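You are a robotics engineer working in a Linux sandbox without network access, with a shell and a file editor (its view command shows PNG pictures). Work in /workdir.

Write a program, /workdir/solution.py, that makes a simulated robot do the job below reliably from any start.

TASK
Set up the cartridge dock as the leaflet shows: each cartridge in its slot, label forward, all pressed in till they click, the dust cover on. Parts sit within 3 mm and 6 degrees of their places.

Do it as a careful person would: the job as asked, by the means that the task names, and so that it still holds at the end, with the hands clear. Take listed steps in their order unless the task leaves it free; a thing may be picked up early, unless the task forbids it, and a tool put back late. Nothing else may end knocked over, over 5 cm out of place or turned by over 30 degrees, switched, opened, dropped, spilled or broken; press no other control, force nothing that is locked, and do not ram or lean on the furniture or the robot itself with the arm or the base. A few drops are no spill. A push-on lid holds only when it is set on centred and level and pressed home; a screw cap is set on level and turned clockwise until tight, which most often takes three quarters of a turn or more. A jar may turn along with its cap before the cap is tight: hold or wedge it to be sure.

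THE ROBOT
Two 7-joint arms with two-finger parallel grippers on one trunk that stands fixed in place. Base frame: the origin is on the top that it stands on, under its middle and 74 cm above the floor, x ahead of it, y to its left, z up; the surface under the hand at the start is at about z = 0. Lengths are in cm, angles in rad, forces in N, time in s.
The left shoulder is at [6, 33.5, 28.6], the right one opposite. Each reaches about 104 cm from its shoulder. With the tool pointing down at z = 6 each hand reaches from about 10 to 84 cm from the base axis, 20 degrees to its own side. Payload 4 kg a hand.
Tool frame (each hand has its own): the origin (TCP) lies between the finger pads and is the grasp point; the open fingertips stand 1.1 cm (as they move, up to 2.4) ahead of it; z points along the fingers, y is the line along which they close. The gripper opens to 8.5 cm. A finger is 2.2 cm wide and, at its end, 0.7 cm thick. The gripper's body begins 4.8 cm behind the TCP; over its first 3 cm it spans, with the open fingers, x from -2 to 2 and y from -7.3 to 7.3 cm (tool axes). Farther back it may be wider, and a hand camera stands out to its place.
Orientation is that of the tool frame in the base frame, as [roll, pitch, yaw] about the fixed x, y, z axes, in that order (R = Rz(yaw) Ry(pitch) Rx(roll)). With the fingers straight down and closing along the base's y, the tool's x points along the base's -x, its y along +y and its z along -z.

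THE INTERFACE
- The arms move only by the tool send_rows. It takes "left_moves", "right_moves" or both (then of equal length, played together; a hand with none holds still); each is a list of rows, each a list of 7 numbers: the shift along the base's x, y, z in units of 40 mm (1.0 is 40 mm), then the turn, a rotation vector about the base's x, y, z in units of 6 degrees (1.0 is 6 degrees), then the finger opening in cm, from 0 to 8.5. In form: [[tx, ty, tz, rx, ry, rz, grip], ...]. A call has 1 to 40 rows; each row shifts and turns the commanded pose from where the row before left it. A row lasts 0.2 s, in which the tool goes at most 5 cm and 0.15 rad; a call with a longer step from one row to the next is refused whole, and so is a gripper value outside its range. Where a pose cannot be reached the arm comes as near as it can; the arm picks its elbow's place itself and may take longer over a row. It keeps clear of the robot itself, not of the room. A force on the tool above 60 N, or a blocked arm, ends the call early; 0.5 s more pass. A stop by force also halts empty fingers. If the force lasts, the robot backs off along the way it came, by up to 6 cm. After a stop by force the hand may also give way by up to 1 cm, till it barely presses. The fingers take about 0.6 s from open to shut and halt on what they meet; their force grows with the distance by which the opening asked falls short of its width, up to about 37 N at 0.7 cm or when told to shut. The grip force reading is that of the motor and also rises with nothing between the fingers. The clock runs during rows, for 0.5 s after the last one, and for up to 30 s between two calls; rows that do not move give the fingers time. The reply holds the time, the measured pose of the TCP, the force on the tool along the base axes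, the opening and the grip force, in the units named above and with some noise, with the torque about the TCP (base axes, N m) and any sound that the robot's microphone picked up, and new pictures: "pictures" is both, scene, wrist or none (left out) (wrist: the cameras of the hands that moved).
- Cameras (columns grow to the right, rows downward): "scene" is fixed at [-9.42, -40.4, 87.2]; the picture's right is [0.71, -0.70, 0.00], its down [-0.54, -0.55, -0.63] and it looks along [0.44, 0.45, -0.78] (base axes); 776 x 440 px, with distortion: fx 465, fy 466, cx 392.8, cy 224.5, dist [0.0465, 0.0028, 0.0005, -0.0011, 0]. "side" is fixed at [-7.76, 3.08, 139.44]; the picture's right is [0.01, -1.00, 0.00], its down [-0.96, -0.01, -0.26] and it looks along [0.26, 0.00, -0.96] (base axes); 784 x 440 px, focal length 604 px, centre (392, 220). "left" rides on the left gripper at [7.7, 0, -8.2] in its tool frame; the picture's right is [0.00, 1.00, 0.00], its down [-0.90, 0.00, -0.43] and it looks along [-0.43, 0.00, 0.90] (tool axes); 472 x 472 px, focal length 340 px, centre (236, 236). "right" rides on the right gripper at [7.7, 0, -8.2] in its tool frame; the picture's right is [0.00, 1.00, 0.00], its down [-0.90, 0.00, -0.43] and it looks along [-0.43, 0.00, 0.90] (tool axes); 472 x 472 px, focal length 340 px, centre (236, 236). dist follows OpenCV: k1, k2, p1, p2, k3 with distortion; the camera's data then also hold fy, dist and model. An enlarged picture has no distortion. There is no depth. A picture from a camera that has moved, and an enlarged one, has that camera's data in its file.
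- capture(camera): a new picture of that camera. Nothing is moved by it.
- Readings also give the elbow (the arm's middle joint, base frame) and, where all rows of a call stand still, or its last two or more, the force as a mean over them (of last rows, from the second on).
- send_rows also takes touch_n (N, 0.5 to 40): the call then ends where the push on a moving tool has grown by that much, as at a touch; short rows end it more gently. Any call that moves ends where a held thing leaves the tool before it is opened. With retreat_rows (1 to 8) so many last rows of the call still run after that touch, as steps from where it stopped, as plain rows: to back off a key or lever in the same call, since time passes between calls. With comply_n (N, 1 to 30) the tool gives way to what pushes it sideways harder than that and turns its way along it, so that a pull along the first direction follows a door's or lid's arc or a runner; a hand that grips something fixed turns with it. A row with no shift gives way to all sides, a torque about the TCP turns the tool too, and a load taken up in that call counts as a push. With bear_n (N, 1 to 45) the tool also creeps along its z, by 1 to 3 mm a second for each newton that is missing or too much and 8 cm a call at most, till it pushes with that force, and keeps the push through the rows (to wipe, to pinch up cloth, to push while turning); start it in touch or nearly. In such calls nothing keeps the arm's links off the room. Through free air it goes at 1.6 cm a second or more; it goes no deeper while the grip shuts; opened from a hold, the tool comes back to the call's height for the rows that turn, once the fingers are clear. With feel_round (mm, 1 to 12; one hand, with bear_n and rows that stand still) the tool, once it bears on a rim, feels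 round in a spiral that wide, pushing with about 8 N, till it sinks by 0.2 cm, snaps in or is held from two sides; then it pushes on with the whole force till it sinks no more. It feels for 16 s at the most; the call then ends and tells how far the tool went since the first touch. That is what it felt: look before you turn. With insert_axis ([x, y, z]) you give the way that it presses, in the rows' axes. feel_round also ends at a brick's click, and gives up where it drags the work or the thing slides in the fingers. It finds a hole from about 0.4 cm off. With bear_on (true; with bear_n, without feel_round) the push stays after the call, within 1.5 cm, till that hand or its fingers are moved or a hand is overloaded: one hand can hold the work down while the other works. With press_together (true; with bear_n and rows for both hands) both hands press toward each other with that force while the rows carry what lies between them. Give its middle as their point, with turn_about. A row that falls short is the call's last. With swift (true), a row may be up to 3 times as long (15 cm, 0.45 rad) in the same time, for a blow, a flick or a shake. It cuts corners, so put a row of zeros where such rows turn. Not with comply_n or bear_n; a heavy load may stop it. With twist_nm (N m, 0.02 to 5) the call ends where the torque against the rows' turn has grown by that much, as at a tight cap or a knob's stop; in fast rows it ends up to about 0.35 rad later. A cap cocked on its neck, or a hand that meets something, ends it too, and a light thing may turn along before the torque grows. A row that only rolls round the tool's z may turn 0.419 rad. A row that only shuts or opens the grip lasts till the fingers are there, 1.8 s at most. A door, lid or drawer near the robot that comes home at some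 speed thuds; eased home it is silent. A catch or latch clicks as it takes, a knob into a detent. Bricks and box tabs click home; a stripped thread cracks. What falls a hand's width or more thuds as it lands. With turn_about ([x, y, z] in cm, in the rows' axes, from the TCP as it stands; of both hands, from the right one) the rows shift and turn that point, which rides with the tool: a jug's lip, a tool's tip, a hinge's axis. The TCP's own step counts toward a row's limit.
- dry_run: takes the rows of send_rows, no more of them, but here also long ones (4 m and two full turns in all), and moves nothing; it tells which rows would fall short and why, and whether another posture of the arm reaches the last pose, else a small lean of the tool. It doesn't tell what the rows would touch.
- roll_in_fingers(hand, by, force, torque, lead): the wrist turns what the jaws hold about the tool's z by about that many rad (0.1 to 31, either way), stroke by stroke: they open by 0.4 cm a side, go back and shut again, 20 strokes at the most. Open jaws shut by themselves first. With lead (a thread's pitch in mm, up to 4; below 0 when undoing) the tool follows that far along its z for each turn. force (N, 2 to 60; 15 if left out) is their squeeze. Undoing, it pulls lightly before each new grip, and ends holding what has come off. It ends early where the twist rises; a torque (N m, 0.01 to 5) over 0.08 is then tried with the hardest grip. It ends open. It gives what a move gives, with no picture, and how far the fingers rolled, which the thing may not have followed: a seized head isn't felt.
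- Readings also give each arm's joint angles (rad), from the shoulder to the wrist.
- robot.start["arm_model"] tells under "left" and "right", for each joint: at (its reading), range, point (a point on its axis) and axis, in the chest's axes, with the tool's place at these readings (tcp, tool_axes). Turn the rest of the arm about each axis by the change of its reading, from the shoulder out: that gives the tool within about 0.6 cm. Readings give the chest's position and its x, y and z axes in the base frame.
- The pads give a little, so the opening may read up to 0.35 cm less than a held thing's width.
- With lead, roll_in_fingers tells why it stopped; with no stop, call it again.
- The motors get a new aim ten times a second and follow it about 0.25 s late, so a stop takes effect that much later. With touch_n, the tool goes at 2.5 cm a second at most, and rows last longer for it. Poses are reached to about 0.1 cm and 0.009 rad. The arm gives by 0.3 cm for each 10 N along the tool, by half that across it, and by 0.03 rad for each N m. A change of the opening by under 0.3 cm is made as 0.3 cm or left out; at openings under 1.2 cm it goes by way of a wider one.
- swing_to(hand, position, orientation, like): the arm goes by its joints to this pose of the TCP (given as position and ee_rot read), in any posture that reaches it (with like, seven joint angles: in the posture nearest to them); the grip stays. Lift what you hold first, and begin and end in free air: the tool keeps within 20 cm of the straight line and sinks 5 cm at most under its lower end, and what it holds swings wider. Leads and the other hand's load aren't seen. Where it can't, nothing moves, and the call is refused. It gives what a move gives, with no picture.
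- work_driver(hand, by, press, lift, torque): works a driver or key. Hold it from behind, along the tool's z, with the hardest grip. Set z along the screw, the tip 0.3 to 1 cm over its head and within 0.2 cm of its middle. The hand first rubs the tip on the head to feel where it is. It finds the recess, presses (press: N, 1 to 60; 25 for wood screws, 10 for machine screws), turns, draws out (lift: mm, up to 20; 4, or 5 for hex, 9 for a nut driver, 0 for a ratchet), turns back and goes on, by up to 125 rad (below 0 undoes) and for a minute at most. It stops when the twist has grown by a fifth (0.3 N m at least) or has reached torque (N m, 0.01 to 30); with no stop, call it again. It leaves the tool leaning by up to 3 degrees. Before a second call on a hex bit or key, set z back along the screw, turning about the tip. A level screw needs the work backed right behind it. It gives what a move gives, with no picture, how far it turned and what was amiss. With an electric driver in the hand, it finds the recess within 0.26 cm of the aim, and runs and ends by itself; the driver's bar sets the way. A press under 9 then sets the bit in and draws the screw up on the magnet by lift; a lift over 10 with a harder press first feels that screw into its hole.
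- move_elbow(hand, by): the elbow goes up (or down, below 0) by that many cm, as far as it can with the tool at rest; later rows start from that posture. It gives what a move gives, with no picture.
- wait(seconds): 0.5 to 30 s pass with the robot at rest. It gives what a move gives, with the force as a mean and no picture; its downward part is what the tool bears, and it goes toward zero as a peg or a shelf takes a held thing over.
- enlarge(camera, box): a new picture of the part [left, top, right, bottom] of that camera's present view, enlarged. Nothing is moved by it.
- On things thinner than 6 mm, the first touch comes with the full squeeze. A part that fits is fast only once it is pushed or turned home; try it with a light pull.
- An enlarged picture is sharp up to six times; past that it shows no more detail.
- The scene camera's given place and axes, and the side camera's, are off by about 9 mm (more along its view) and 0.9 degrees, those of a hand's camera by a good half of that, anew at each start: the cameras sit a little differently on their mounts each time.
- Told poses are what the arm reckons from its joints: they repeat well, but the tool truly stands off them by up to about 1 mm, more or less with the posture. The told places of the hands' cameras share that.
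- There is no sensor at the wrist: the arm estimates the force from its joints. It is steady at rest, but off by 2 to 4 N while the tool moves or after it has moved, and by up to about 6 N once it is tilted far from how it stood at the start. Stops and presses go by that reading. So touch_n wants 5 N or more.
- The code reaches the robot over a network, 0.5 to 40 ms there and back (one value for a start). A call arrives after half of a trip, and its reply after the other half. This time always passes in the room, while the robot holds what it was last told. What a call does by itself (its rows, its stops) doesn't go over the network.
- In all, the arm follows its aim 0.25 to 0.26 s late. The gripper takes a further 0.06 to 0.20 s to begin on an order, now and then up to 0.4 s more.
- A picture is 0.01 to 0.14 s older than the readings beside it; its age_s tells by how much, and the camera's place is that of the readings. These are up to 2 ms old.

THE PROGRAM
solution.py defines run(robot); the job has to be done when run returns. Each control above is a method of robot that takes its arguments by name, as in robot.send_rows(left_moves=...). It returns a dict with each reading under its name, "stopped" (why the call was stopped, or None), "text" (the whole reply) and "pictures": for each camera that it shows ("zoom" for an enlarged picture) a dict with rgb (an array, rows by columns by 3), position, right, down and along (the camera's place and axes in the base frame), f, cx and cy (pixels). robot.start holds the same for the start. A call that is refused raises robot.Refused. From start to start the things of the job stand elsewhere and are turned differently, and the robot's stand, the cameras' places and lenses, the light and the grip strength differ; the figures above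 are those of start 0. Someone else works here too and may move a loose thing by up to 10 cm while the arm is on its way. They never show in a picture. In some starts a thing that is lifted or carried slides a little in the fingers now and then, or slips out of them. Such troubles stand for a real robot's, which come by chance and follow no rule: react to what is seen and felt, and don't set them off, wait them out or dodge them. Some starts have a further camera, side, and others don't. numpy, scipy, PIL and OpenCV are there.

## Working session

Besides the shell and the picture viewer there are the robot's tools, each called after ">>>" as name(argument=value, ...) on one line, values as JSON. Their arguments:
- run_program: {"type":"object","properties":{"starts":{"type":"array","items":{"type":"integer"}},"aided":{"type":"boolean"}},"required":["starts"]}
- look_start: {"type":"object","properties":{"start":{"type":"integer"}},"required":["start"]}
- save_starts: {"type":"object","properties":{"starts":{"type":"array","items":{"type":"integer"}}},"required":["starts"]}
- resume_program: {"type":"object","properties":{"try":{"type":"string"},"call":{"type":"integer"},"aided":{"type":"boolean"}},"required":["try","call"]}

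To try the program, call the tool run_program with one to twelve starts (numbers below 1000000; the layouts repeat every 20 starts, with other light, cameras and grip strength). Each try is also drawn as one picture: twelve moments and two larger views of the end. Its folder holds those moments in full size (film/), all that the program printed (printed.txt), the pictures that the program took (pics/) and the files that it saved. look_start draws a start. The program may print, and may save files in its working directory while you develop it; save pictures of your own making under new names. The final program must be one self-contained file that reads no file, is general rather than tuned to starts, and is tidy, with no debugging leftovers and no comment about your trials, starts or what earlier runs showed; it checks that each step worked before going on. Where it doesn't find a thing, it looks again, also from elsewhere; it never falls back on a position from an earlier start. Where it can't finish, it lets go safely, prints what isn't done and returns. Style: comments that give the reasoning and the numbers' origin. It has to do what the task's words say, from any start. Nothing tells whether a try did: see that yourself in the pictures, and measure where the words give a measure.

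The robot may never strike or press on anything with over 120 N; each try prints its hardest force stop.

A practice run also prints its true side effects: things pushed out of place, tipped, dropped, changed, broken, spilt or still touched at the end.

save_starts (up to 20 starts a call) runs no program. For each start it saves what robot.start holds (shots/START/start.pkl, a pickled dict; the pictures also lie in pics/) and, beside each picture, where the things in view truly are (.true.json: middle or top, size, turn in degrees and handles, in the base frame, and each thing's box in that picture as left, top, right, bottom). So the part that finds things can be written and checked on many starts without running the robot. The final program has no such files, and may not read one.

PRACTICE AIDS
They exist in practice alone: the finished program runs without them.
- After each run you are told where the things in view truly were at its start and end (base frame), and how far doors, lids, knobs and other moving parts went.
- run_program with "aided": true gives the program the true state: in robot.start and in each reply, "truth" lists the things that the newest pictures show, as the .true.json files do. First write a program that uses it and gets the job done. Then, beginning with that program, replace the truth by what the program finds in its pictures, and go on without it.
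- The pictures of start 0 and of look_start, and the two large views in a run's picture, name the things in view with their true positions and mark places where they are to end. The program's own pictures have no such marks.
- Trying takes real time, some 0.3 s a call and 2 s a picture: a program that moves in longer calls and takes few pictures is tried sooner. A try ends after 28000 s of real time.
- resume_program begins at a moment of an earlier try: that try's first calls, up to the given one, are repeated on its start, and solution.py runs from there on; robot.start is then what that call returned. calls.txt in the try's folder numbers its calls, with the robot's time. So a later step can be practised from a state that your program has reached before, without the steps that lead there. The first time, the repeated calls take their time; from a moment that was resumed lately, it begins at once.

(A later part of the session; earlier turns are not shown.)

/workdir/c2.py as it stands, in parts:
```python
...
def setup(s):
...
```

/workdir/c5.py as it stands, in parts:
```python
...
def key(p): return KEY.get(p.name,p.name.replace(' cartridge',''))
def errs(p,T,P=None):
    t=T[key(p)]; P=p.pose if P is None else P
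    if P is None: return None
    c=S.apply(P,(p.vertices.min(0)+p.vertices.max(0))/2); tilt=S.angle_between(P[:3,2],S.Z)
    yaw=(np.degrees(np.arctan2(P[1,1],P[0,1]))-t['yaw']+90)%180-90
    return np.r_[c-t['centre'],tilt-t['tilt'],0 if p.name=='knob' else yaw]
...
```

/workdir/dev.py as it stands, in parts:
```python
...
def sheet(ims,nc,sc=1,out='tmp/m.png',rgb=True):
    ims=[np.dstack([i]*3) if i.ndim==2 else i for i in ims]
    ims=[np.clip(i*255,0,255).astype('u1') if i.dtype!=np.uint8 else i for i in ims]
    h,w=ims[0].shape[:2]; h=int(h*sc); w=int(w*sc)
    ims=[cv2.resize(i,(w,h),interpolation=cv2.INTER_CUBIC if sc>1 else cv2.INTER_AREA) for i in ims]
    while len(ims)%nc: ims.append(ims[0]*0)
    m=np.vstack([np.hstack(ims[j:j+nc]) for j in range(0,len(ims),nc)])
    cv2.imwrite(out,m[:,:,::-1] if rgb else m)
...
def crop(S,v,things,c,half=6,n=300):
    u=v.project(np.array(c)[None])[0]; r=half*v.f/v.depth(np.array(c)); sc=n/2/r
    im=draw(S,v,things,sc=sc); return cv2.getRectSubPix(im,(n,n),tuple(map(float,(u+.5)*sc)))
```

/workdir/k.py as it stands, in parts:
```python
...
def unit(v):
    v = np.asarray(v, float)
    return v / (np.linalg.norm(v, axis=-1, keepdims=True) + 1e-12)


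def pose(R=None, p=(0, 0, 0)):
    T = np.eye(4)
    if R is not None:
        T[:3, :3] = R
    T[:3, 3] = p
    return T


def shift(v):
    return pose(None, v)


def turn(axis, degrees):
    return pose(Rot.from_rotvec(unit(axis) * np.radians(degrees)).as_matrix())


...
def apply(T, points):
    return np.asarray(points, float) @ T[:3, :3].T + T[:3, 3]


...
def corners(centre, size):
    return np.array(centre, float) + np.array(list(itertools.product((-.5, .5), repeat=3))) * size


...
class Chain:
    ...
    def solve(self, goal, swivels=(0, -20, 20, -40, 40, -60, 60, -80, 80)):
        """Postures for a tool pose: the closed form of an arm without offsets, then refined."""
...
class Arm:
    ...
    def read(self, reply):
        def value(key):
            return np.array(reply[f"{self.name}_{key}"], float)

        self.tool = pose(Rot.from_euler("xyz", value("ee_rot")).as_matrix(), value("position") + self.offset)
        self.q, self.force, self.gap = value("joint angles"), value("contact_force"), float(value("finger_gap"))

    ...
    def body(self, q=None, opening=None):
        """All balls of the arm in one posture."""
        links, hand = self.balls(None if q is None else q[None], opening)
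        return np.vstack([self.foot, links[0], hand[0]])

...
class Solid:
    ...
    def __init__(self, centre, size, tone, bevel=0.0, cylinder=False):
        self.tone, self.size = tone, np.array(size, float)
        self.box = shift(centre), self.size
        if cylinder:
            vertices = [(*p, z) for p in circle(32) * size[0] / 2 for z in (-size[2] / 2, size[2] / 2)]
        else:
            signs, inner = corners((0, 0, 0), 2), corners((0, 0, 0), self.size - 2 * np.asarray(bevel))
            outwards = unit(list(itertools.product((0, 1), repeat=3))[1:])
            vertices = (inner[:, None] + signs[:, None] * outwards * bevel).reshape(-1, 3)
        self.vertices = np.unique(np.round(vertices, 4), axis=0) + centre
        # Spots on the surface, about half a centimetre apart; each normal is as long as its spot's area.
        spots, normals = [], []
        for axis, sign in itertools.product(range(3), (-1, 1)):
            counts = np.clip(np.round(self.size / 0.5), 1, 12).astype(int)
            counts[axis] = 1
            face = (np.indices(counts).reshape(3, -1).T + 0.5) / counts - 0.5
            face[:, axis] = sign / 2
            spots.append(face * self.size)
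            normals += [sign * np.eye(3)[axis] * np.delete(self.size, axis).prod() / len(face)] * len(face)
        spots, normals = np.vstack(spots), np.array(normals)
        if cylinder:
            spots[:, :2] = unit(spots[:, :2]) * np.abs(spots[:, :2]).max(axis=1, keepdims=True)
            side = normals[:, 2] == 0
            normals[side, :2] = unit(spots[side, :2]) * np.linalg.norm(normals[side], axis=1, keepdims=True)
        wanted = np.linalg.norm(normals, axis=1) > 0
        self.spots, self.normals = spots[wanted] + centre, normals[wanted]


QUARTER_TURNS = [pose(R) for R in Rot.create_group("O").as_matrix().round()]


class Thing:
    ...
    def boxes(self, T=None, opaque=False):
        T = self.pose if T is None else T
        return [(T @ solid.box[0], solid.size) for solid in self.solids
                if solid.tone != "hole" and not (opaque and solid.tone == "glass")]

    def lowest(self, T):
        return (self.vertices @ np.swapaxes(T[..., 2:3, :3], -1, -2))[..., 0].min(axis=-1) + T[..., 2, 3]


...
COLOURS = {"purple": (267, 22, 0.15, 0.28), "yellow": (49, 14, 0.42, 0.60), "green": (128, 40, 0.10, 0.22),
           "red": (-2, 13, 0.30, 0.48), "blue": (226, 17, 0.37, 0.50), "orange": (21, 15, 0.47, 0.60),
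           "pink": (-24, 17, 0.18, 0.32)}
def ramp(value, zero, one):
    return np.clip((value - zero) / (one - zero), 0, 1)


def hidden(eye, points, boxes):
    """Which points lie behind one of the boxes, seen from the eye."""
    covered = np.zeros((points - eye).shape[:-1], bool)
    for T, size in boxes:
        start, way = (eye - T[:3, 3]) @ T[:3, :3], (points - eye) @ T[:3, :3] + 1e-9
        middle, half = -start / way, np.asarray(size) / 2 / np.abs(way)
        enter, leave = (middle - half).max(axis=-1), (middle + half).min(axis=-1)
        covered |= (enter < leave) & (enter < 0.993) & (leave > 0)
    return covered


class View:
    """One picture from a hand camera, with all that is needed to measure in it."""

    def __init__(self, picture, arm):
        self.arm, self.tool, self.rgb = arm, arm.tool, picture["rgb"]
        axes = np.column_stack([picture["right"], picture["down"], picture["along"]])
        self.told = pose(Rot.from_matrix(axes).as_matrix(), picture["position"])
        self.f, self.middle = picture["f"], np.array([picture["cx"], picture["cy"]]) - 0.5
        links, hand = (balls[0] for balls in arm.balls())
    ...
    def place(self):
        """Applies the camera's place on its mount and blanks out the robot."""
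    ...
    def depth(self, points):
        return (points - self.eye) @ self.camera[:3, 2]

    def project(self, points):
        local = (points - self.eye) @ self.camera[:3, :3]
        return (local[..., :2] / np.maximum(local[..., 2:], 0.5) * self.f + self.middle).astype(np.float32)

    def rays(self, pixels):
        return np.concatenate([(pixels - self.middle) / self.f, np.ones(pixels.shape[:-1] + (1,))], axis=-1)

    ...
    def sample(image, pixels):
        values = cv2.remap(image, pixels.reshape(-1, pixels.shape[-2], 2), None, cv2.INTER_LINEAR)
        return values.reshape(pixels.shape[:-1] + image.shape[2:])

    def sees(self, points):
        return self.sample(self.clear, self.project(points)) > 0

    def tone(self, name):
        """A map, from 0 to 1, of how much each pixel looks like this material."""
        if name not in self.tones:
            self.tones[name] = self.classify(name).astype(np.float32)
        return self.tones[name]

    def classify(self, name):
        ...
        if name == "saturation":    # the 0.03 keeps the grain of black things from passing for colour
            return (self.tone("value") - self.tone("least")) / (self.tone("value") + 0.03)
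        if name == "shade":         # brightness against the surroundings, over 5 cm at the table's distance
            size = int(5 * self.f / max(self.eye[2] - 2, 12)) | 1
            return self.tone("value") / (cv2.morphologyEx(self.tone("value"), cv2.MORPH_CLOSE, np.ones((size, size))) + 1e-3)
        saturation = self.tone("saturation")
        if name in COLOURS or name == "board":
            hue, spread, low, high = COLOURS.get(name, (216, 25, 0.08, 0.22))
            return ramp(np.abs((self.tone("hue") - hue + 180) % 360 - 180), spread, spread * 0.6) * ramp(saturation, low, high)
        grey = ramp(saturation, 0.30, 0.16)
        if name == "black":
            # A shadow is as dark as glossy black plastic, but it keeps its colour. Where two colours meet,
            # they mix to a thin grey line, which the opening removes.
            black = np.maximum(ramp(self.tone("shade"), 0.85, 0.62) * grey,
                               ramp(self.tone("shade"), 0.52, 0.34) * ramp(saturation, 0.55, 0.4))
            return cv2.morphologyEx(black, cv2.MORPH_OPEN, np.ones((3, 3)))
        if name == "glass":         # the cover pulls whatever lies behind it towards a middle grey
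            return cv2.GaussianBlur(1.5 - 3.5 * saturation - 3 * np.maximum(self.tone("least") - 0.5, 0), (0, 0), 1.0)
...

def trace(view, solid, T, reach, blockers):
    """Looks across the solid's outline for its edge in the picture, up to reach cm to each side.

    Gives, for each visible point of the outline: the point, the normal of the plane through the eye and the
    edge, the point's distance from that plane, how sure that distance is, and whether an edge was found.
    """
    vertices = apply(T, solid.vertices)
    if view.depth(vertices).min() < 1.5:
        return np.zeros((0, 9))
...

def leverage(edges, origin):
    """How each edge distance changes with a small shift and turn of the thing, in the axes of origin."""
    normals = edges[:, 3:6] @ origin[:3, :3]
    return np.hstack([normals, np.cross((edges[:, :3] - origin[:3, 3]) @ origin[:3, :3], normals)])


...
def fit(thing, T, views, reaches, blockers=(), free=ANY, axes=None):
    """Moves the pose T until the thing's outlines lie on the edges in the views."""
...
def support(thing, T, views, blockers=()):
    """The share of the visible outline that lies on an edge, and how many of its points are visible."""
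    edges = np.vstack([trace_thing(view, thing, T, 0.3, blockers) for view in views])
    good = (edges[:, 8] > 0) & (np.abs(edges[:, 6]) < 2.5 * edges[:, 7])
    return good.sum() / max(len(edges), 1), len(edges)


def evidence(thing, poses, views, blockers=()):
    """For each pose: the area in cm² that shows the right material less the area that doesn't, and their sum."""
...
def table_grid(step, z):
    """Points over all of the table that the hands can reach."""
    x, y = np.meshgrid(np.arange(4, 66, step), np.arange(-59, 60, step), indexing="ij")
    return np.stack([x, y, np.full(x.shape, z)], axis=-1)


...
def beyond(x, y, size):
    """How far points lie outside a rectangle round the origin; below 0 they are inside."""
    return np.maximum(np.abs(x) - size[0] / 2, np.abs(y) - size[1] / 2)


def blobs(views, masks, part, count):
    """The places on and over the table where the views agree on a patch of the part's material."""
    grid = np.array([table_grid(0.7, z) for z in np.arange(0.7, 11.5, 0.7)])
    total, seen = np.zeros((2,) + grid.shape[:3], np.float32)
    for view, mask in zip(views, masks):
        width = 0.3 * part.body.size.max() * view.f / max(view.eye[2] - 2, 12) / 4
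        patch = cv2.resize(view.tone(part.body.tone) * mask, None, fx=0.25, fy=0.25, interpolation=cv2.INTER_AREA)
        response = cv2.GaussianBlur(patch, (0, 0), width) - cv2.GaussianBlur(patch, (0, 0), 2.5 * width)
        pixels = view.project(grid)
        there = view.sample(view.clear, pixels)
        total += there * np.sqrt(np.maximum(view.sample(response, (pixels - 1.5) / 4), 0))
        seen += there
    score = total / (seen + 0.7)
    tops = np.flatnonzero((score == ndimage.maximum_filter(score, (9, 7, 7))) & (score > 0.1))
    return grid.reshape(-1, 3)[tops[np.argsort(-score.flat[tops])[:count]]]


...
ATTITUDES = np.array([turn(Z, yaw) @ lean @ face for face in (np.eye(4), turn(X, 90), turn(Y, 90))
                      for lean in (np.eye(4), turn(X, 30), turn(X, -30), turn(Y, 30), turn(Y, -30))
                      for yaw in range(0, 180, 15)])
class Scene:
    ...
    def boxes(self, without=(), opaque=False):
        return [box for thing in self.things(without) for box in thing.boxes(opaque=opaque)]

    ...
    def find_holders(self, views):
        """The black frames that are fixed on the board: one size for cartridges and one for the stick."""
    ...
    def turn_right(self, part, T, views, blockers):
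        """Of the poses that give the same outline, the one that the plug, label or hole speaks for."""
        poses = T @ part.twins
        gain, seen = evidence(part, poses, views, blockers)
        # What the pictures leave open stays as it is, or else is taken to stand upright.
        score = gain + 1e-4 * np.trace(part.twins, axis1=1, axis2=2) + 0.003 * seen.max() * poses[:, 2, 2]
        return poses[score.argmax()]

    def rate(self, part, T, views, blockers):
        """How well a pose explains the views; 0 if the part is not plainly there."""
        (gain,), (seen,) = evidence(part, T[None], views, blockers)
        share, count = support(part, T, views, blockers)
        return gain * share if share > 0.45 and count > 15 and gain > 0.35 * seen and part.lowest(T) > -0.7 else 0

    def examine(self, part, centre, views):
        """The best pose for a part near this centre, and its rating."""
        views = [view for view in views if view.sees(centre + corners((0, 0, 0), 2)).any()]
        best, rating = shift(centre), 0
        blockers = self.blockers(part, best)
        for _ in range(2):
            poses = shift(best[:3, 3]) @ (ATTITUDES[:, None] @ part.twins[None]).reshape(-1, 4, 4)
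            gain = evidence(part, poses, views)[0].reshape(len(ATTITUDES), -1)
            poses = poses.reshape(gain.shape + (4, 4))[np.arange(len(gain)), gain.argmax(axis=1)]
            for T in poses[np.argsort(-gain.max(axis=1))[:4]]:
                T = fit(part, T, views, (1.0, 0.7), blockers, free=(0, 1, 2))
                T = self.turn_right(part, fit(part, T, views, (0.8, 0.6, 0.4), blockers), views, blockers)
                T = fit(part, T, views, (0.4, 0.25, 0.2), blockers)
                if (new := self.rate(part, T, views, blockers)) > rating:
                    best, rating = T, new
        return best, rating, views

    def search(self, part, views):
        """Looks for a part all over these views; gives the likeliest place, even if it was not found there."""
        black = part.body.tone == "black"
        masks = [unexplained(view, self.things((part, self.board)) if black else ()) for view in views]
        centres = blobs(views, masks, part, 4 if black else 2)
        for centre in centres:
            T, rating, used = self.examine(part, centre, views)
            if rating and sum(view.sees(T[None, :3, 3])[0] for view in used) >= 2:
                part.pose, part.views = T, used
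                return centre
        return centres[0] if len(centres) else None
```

View /workdir/tmp/m.png

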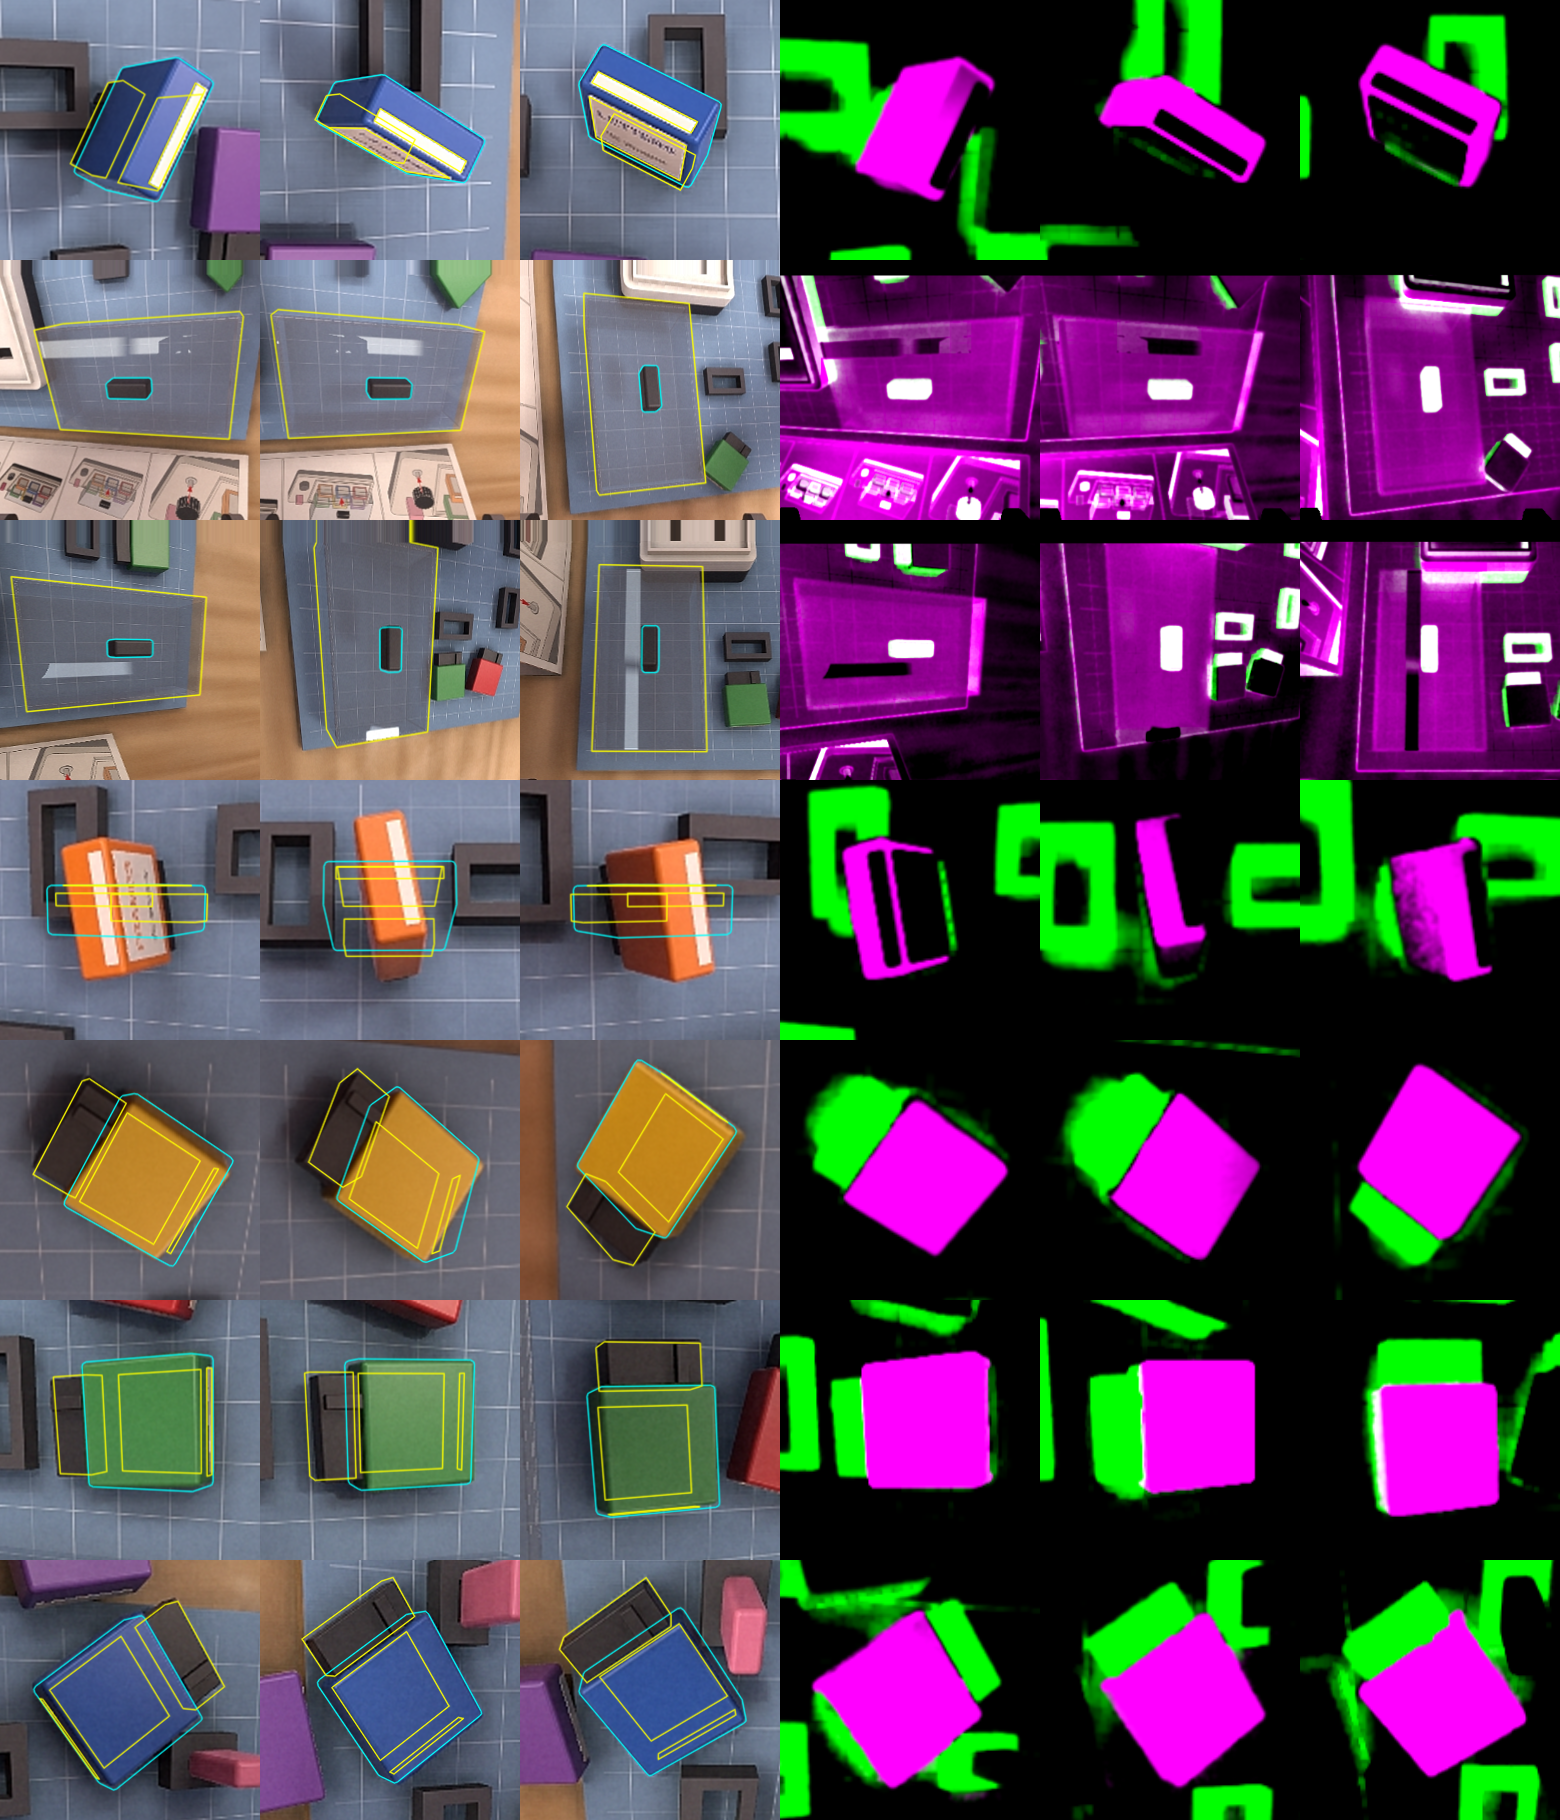

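```bash
cd /workdir && cat > c7.py <<'E'
from dev import *
import k as S,time,sys,collections
from c2 import setup
from c5 import key,errs
D=collections.defaultdict(list)
for s in [42,49,*range(30,40)]:
    V,arms,T,sc,cv=setup(s)
    for p in sc.parts[:7]:
        t=T[key(p)]
        if t['tilt'] not in(0,90): continue
        vs=[v for k,v in V.items() if k.startswith('insp_'+key(p))]
        c=[S.shift(t['centre'])@S.turn(S.Z,t['yaw']+a)@S.turn(S.Y,-t['tilt'])@S.shift((0,0,.7)) for a in(90,-90)]
        P=max(c,key=lambda P:S.evidence(p,P[None],vs)[0][0])
        b=p.body; inner=np.sort(b.size/2-np.abs(b.spots),axis=1)[:,1]>.3
        pts=S.apply(P,b.spots[inner]); n=S.unit(b.normals[inner])@P[:3,:3].T
        for v in vs:
            ok=((S.unit(v.eye-pts)*n).sum(1)>.25)&v.sees(pts)&~S.hidden(v.eye,pts,p.boxes(P)[1:])
            x=np.column_stack([v.sample(v.tone(k),v.project(pts)) for k in('hue','saturation','value')])
            for nm,m in(('top',n[:,2]>.7),('side',n[:,2]<.7)):
                if (ok&m).sum()>2: D[b.tone,nm].append(np.median(x[ok&m],axis=0))
    for v in cv:
        g=S.table_grid(1,0).reshape(-1,3); g=g[(g[:,0]>11)&(g[:,0]<48)]; o=S.beyond(g[:,0]-32.5,g[:,1]-sc.board.pose[1,3],(32,66))
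        for nm,m in(('table',o>3),('board',(o<-1)&(np.abs(g[:,1]-sc.board.pose[1,3])>14)&(g[:,1]<0))):
            q=g[m&v.sees(g)]
            if len(q)>30:
                x=np.column_stack([v.sample(v.tone(k),v.project(q)) for k in('hue','saturation','value')]); D[nm,'top'].append(np.median(x,axis=0))
for k,x in sorted(D.items()):
    x=np.array(x); h0=S.COLOURS.get(k[0],(200 if k[0]=='board' else 0,))[0]; x[:,0]=(x[:,0]-h0+180)%360-180+h0
    print(k,len(x),'hue',np.percentile(x[:,0],[0,5,50,95,100]).round(),'sat',np.percentile(x[:,1],[0,5,50,95,100]).round(2),'val',np.percentile(x[:,2],[0,50,100]).round(2))
E
python c7.py
```

```text
('blue', 'side') 5 hue [223. 224. 224. 230. 232.] sat [0.41 0.43 0.56 0.63 0.63] val [0.26 0.41 0.5 ]
('blue', 'top') 21 hue [223. 223. 225. 226. 226.] sat [0.44 0.49 0.61 0.69 0.69] val [0.63 0.82 0.96]
('board', 'top') 100 hue [214. 214. 216. 218. 220.] sat [0.28 0.32 0.34 0.34 0.35] val [0.59 0.72 0.9 ]
('green', 'side') 9 hue [-45.  25. 156. 221. 239.] sat [0.31 0.31 0.36 0.44 0.45] val [0.19 0.26 0.4 ]
('green', 'top') 30 hue [125. 126. 128. 132. 134.] sat [0.24 0.26 0.42 0.48 0.48] val [0.55 0.68 0.82]
('orange', 'side') 14 hue [-1. -0. 12. 22. 23.] sat [0.36 0.36 0.56 0.76 0.77] val [0.23 0.41 0.77]
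('orange', 'top') 21 hue [20. 21. 23. 26. 26.] sat [0.58 0.59 0.71 0.8  0.83] val [0.74 1.02 1.08]
('pink', 'side') 22 hue [-32. -32. -27. -22. -20.] sat [0.39 0.4  0.43 0.47 0.47] val [0.41 0.51 0.88]
('purple', 'side') 9 hue [246. 247. 256. 311. 317.] sat [0.34 0.35 0.39 0.46 0.46] val [0.19 0.35 0.42]
('purple', 'top') 21 hue [262. 264. 267. 271. 271.] sat [0.3  0.34 0.47 0.54 0.55] val [0.56 0.75 0.91]
('red', 'side') 9 hue [-25. -24. -12.   3.   3.] sat [0.37 0.39 0.55 0.7  0.7 ] val [0.21 0.25 0.54]
('red', 'top') 27 hue [-4. -4. -3. -2. -2.] sat [0.51 0.52 0.63 0.72 0.72] val [0.68 0.83 0.99]
('table', 'top') 96 hue [25. 25. 29. 33. 34.] sat [0.27 0.3  0.36 0.42 0.43] val [0.55 0.73 0.95]
('yellow', 'side') 22 hue [22. 22. 40. 50. 51.] sat [0.04 0.39 0.52 0.65 0.7 ] val [0.28 0.48 1.05]
('yellow', 'top') 33 hue [47. 48. 50. 51. 51.] sat [0.61 0.63 0.68 0.79 0.79] val [0.84 0.95 1.07]
```

```bash
cd /workdir && python - <<'E'
p='src/50_views.py'; s=open(p).read()
a=s.index('def hidden'); b=s.index('class View')
s=s[:a]+'''def hidden(eye, points, boxes):
    """Which points lie behind one of the boxes, seen from the eye."""
    covered = np.zeros((points - eye).shape[:-1], bool)
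    for T, size in boxes:
        start, way = (eye - T[:3, 3]) @ T[:3, :3], (points - eye) @ T[:3, :3] + 1e-9
        middle, half = -start / way, np.asarray(size) / 2 / np.abs(way)
        near, far = middle - half, middle + half
        enter = np.maximum(np.maximum(near[..., 0], near[..., 1]), near[..., 2])
        leave = np.minimum(np.minimum(far[..., 0], far[..., 1]), far[..., 2])
        covered |= (enter < leave) & (enter < 0.993) & (leave > 0)
    return covered


'''+s[b:]
s=s.replace('''            return ramp(np.abs((self.tone("hue") - hue + 180) % 360 - 180), spread, spread * 0.6) * ramp(saturation, low, high)
''','''            match = ramp(np.abs((self.tone("hue") - hue + 180) % 360 - 180), spread, spread * 0.6) * ramp(saturation, low, high)
            # A side face is dark and takes on the colour of what is near it, so it counts neither way.
            return match if name == "board" else np.maximum(match, 0.5 * ramp(self.tone("shade"), 0.8, 0.65) * ramp(saturation, 0.15, 0.3))
''')
open(p,'w').write(s)

p='src/45_things.py'; s=open(p).read()
s=s.replace('''        self.spots, self.normals = spots[wanted] + centre, normals[wanted]
''','''        self.spots, self.normals = spots[wanted] + centre, normals[wanted]
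        # Each face reaches to the middle of the rounding at its edges.
        self.faces = [(normal, corners(centre, self.size - 0.6 * np.asarray(bevel))[corners((0, 0, 0), 2) @ normal > 0])
                      for normal in (X, -X, Y, -Y, Z, -Z)]
''')
open(p,'w').write(s)

p='src/55_fit.py'; s=open(p).read()
a=s.index('def trace('); b=s.index('def leverage')
s=s[:a]+'''def patches(view, thing, T):
    """The thing's patches of one colour: their corners, their solid, and the colour that they show, if it is known.

    The faces of coloured plastic are lit so unequally that each one is taken by itself.
    """
    for solid in thing.outlined:
        if solid.tone not in COLOURS and solid.tone != "pale":
            yield apply(T, solid.vertices), solid, None
            continue
        eye = np.linalg.solve(T, np.append(view.eye, 1))[:3]
        for normal, face in solid.faces:
            spots = apply(T, solid.spots[solid.normals @ normal > 0])
            if unit(eye - face[0]) @ normal > 0.2 and len(spots) and (solid is thing.body or face[0] @ normal > 0):
                pixels = view.project(spots[view.sees(spots)])
                matching = pixels[view.sample(view.tone(solid.tone), pixels) > 0.4] if len(pixels) else pixels
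                if len(matching) > max(2, 0.4 * len(pixels)):
                    yield apply(T, face), solid, np.median(view.sample(view.image, matching), axis=0)


def trace(view, vertices, tone, own, reach, blockers):
    """Looks across a patch's outline for its edge in the picture, up to reach cm to each side.

    Gives, for each visible point of the outline: the point, the normal of the plane through the eye and the
    edge, the point's distance from that plane, how sure that distance is, and whether an edge was found.
    """
    if view.depth(vertices).min() < 1.5:
        return np.zeros((0, 9))
    pixels = view.project(vertices)
    ring = cv2.convexHull(pixels, returnPoints=False)[:, 0]
    ring = np.append(ring, ring[0])
    sides = np.diff(pixels[ring], axis=0)
    arc = np.concatenate([[0], np.cumsum(np.linalg.norm(sides, axis=1))])
    count = int(np.clip(arc[-1] / 5, 8, 120))
    side, share = np.divmod(np.interp((np.arange(count) + 0.5) / count * arc[-1], arc, np.arange(len(arc))), 1)
    side = side.astype(int)
    points = vertices[ring[side]] + share[:, None] * (vertices[ring[side + 1]] - vertices[ring[side]])
    visible = view.sees(points) & ~hidden(view.eye, points, blockers)
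    if not visible.any():
        return np.zeros((0, 9))
    points, along = points[visible], unit(sides[side[visible]])
    outward, at, scale = along[:, ::-1] * [1, -1], view.project(points), view.f / view.depth(points)
    width = int(np.clip(reach * scale.mean(), 2, 60))
    steps = np.arange(-width - 4, width + 5)
    lines = (at[:, None] + outward[:, None] * steps[:, None]).astype(np.float32)
    colour, clear = view.sample(view.image, lines), view.sample(view.clear, lines)
    if own is None:
        match = view.sample(view.tone(tone), lines)
    else:       # across one face, shading changes the colour by up to a fifth
        match = ramp(np.linalg.norm(colour - own, axis=2) / np.linalg.norm(own), 0.35, 0.1)
    # The edge is where the colour changes fastest, among the places where the patch ends.
    ends = np.clip(match[:, :-6] - match[:, 6:], 0, 1) * clear[:, :-6] * clear[:, 6:]
    strength = np.linalg.norm(colour[:, 4:-2] - colour[:, 2:-4], axis=2) * np.sqrt(ends)
    k = 1 + (strength * np.exp(-0.5 * (steps[3:-3] / (width + 2)) ** 2))[:, 1:-1].argmax(axis=1)
    before, peak, after = (strength[np.arange(len(k)), k + i] for i in (-1, 0, 1))
    offset = steps[3:-3][k] + np.clip(0.5 * (after - before) / np.maximum(2 * peak - before - after, 1e-6), -1, 1)
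    found = (peak > 0.008) & (ends[np.arange(len(k)), k] > 0.2) & (np.abs(offset) < width + 0.5)
    edge = at + outward * offset[:, None]
    normals = unit(np.cross(view.rays(edge), view.rays(edge + along))) @ view.camera[:3, :3].T
    # An edge is good to about half a pixel; the arm's told pose and the models add 0.3 mm.
    return np.column_stack([points, normals, ((points - view.eye) * normals).sum(axis=1), np.hypot(0.5 / scale, 0.03), found])


def trace_thing(view, thing, T, reach, blockers):
    own = thing.boxes(T, opaque=True)
    return np.vstack([np.zeros((0, 9))] + [
        trace(view, vertices, solid.tone, colour, reach, list(blockers) + (own[1:] if solid is thing.body else own[:1]))
        for vertices, solid, colour in patches(view, thing, T)])


'''+s[b:]
s=s.replace(''' and solid.tone != "pale":''',':').replace(''' and len(spots) and (solid is thing.body or face[0] @ normal > 0):''',':')
open(p,'w').write(s)

p='src/60_scene.py'; s=open(p).read()
s=s.replace('''view.tone(part.body.tone) * mask''','''ramp(view.tone(part.body.tone), 0.5, 1) * mask''')
a=s.index('    def examine'); b=s.index('    def search')
s=s[:a]+'''    def examine(self, part, centre, views):
        """The best pose for a part near this centre, and its rating."""
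        views = [view for view in views if view.sees(centre + corners((0, 0, 0), 2)).any()]
        blockers = self.blockers(part, shift(centre))
        nearest = sorted(views, key=lambda view: view.depth(centre))[:4]
        # A rough match of the colours comes first: the attitudes in turn with the place.
        poses = shift(centre) @ ATTITUDES
        for count, step in ((12, 0.7), (5, 0.35)):
            poses = (poses[:, None] @ part.twins).reshape(-1, 4, 4)
            gain = evidence(part, poses, nearest)[0] + poses[:, 2, 2] - 99 * (part.lowest(poses) < -1.5)
            gain, poses = gain.reshape(-1, len(part.twins)), poses.reshape(-1, len(part.twins), 4, 4)
            poses = poses[np.arange(len(gain)), gain.argmax(axis=1)][np.argsort(-gain.max(axis=1))[:count]]
            poses = np.array([shift(d) for d in itertools.product((-step, 0, step), repeat=3)]) @ poses[:, None]
            gain = evidence(part, poses.reshape(-1, 4, 4), nearest)[0].reshape(count, -1)
            poses = poses[np.arange(count), gain.argmax(axis=1)][np.argsort(-gain.max(axis=1))]
            if step > 0.5:
                poses = shift(poses[0, :3, 3]) @ ATTITUDES
        best, rating = None, 0
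        for T in poses:
            T = fit(part, T, views, (0.8,), blockers, free=(0, 1, 2))
            T = self.turn_right(part, fit(part, T, views, (0.8, 0.6, 0.5, 0.4), blockers), views, blockers)
            T = fit(part, T, views, (0.3, 0.2, 0.2), blockers)
            if (new := self.rate(part, T, views, blockers)) > rating:
                best, rating = T, new
        return best, rating, views

'''+s[b:]
open(p,'w').write(s)
E
cat src/*.py > k.py
cat > tv.sh <<'E'
cat src/*.py > k.py
(python c5.py 42 49 30 31 32 33 > tmp/a.txt 2>&1 & python c5.py 34 35 36 37 38 39 > tmp/b.txt 2>&1; wait); cat tmp/a.txt tmp/b.txt
E
sh tv.sh
```

```text
42 7 survey ['blu LOST', 'lin [-1.7, -0.1, -1.1, 66.5, 2.9]', 'kno [-0.0, -0.1, -0.2, 12.1, 0.0]'] [0.08 0.12 0.06 2.49 0.42] 
      insp ['kno [-0.1, -0.0, -0.2, -6.9, 0.0]'] [0.08 0.07 0.2  1.54 0.59] 8.0 5.0
49 6 survey ['ora LOST', 'lin [-1.5, -0.1, -1.5, 53.9, 1.9]', 'kno [-0.0, -0.1, -0.1, 10.7, 0.0]'] [0.07 0.05 0.22 1.38 0.69] 
      insp [] [0.07 0.1  0.18 3.28 0.57] 8.0 4.7
30 6 survey ['ora [0.5, -0.6, 0.2, -0.6, 89.3]', 'lin [-1.0, 0.5, -1.2, 47.3, 45.5]'] [0.11 0.13 0.1  2.76 1.21] 
      insp ['kno LOST'] [0.13 0.09 0.23 1.77 0.53] 8.1 4.6
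31 6 survey ['lin [-0.7, 0.1, -1.2, 38.9, -1.5]'] [0.17 0.17 0.15 2.51 0.54] 
      insp [] [0.12 0.09 0.14 2.02 0.57] 7.7 4.9
32 6 survey ['lin LOST'] [0.11 0.05 0.17 4.07 0.95] 
      insp [] [0.09 0.1  0.15 1.63 0.64] 8.4 4.9
33 6 survey ['lin LOST'] [0.2  0.18 0.32 2.6  0.72] 
      insp ['pur [-0.1, 0.0, 0.1, 6.5, 0.8]', 'blu [0.1, 0.3, -0.1, -1.1, -0.6]'] [0.19 0.18 0.22 2.2  2.06] 7.7 4.5
34 5 survey [] [0.1  0.03 0.27 3.28 1.11] 
      insp [] [0.04 0.06 0.23 3.71 0.78] 8.5 5.2
35 5 survey ['lin LOST'] [0.09 0.06 0.17 3.6  0.76] 
      insp [] [0.08 0.03 0.15 2.38 0.51] 8.9 5.0
36 6 survey ['lin LOST'] [0.09 0.04 0.15 4.45 0.85] 
      insp ['kno [0.0, 0.0, 0.2, 37.5, 0.0]'] [0.09 0.04 0.06 1.52 0.76] 8.0 4.6
37 6 survey ['lin LOST'] [0.07 0.15 0.19 2.31 0.51] 
      insp ['kno [-0.0, -0.1, 0.1, 17.7, 0.0]'] [0.03 0.06 0.24 1.77 0.54] 7.9 4.8
38 6 survey ['gre [0.5, -1.3, 0.0, 0.2, 0.6]', 'lin LOST'] [0.1  0.12 0.25 2.52 0.84] 
      insp [] [0.11 0.08 0.16 1.59 0.72] 8.5 4.5
39 6 survey ['ora LOST', 'lin [-0.0, 0.0, 1.5, 177.7, 0.6]', 'dus LOST'] [0.07 0.07 0.11 2.17 0.78] 
      insp ['kno [0.1, -0.2, 0.0, 22.1, 0.0]', 'dus [-0.0, -0.1, -0.3, 0.3, 0.2]'] [0.09 0.08 0.07 2.26 0.55] 8.5 4.4
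```

```bash
cd /workdir && cat > c6.py <<'E'
from dev import *
import k as S,time,sys,pickle,os
from c2 import setup
from c5 import key,errs
def cached(s):
    V,arms,T,sc,cv=setup(s); sc.find_holders(cv)
    for p in sc.parts[:7]+sc.parts[:6:-1]: sc.search(p,cv)
    return V,arms,T,sc,cv
ims=[]
for a in sys.argv[1:]:
    s,n,*sv=a.split(':'); V,arms,T,sc,cv=cached(int(s)); p=[p for p in sc.parts if p.name.startswith(n)][0]
    vs=cv if sv else [v for k,v in V.items() if k.startswith('insp_'+key(p))]
    c=np.array(T[key(p)]['centre'])+S.Z*2.5*(n=='dus'); p.pose=None
    c2=sc.search(p,vs); print(a,c,c2,errs(p,T))
    P=p.pose
    if P is None:
        P,r,_=sc.examine(p,c,vs); print('  direct',r,errs(p,T,P))
    if P is not None: b=sc.blockers(p,P); print('  ',S.support(p,P,vs,b),S.evidence(p,P[None],vs,b))
    h=11 if n=='dus' else 3 if n in('kno','lin') else 4.5
    vs=([v for v in vs if v.sees(c[None])[0]]*3)[:3]
    for v in vs: ims.append(crop(S,v,[(p,P)],c,h,240))
    for v in vs:
        u=v.project(c[None])[0]; r=h*v.f/v.depth(c); t=v.tone('glass' if n=='dus' else p.body.tone)
        t=np.dstack([t,v.tone('black'),t])*v.clear[...,None]
        ims.append(cv2.resize(cv2.getRectSubPix((np.clip(t,0,1)*255).astype('u1'),(int(2*r),int(2*r)),tuple(map(float,u))),(240,240)))
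sheet(ims,6,1)
E
python c6.py 49:ora:s 32:lin:s 36:kno 39:kno 37:kno 33:pur
```

```text
49:ora:s [ 12.1 -16.6   0.8] [ 13.1 -17.    0.7] None
  direct 0 None
32:lin:s [22.   3.   3.2] [22.2  3.3  3.5] None
  direct 0 None
36:kno [ 21.6 -31.9   1.8] [ 21.5 -31.7   2.1] [ 0.004  0.023  0.203 37.55   0.   ]
   (np.float64(0.7790697674418605), 86) (array([35.533]), array([38.536]))
39:kno [ 15.5 -25.1   1.4] [ 15.2 -25.4   1.4] [ 0.089 -0.161  0.039 22.063  0.   ]
   (np.float64(0.6888888888888889), 90) (array([32.536]), array([40.718]))
37:kno [ 15.5 -24.1   1.4] [ 15.2 -24.    1.4] [-0.028 -0.133  0.088 17.667  0.   ]
   (np.float64(0.648936170212766), 94) (array([36.118]), array([42.092]))
33:pur [13.8 -1.9  1.1] [14.5 -1.6  1.4] [-0.067  0.005  0.149  6.482  0.838]
   (np.float64(0.6711711711711712), 222) (array([85.84]), array([107.352]))
```

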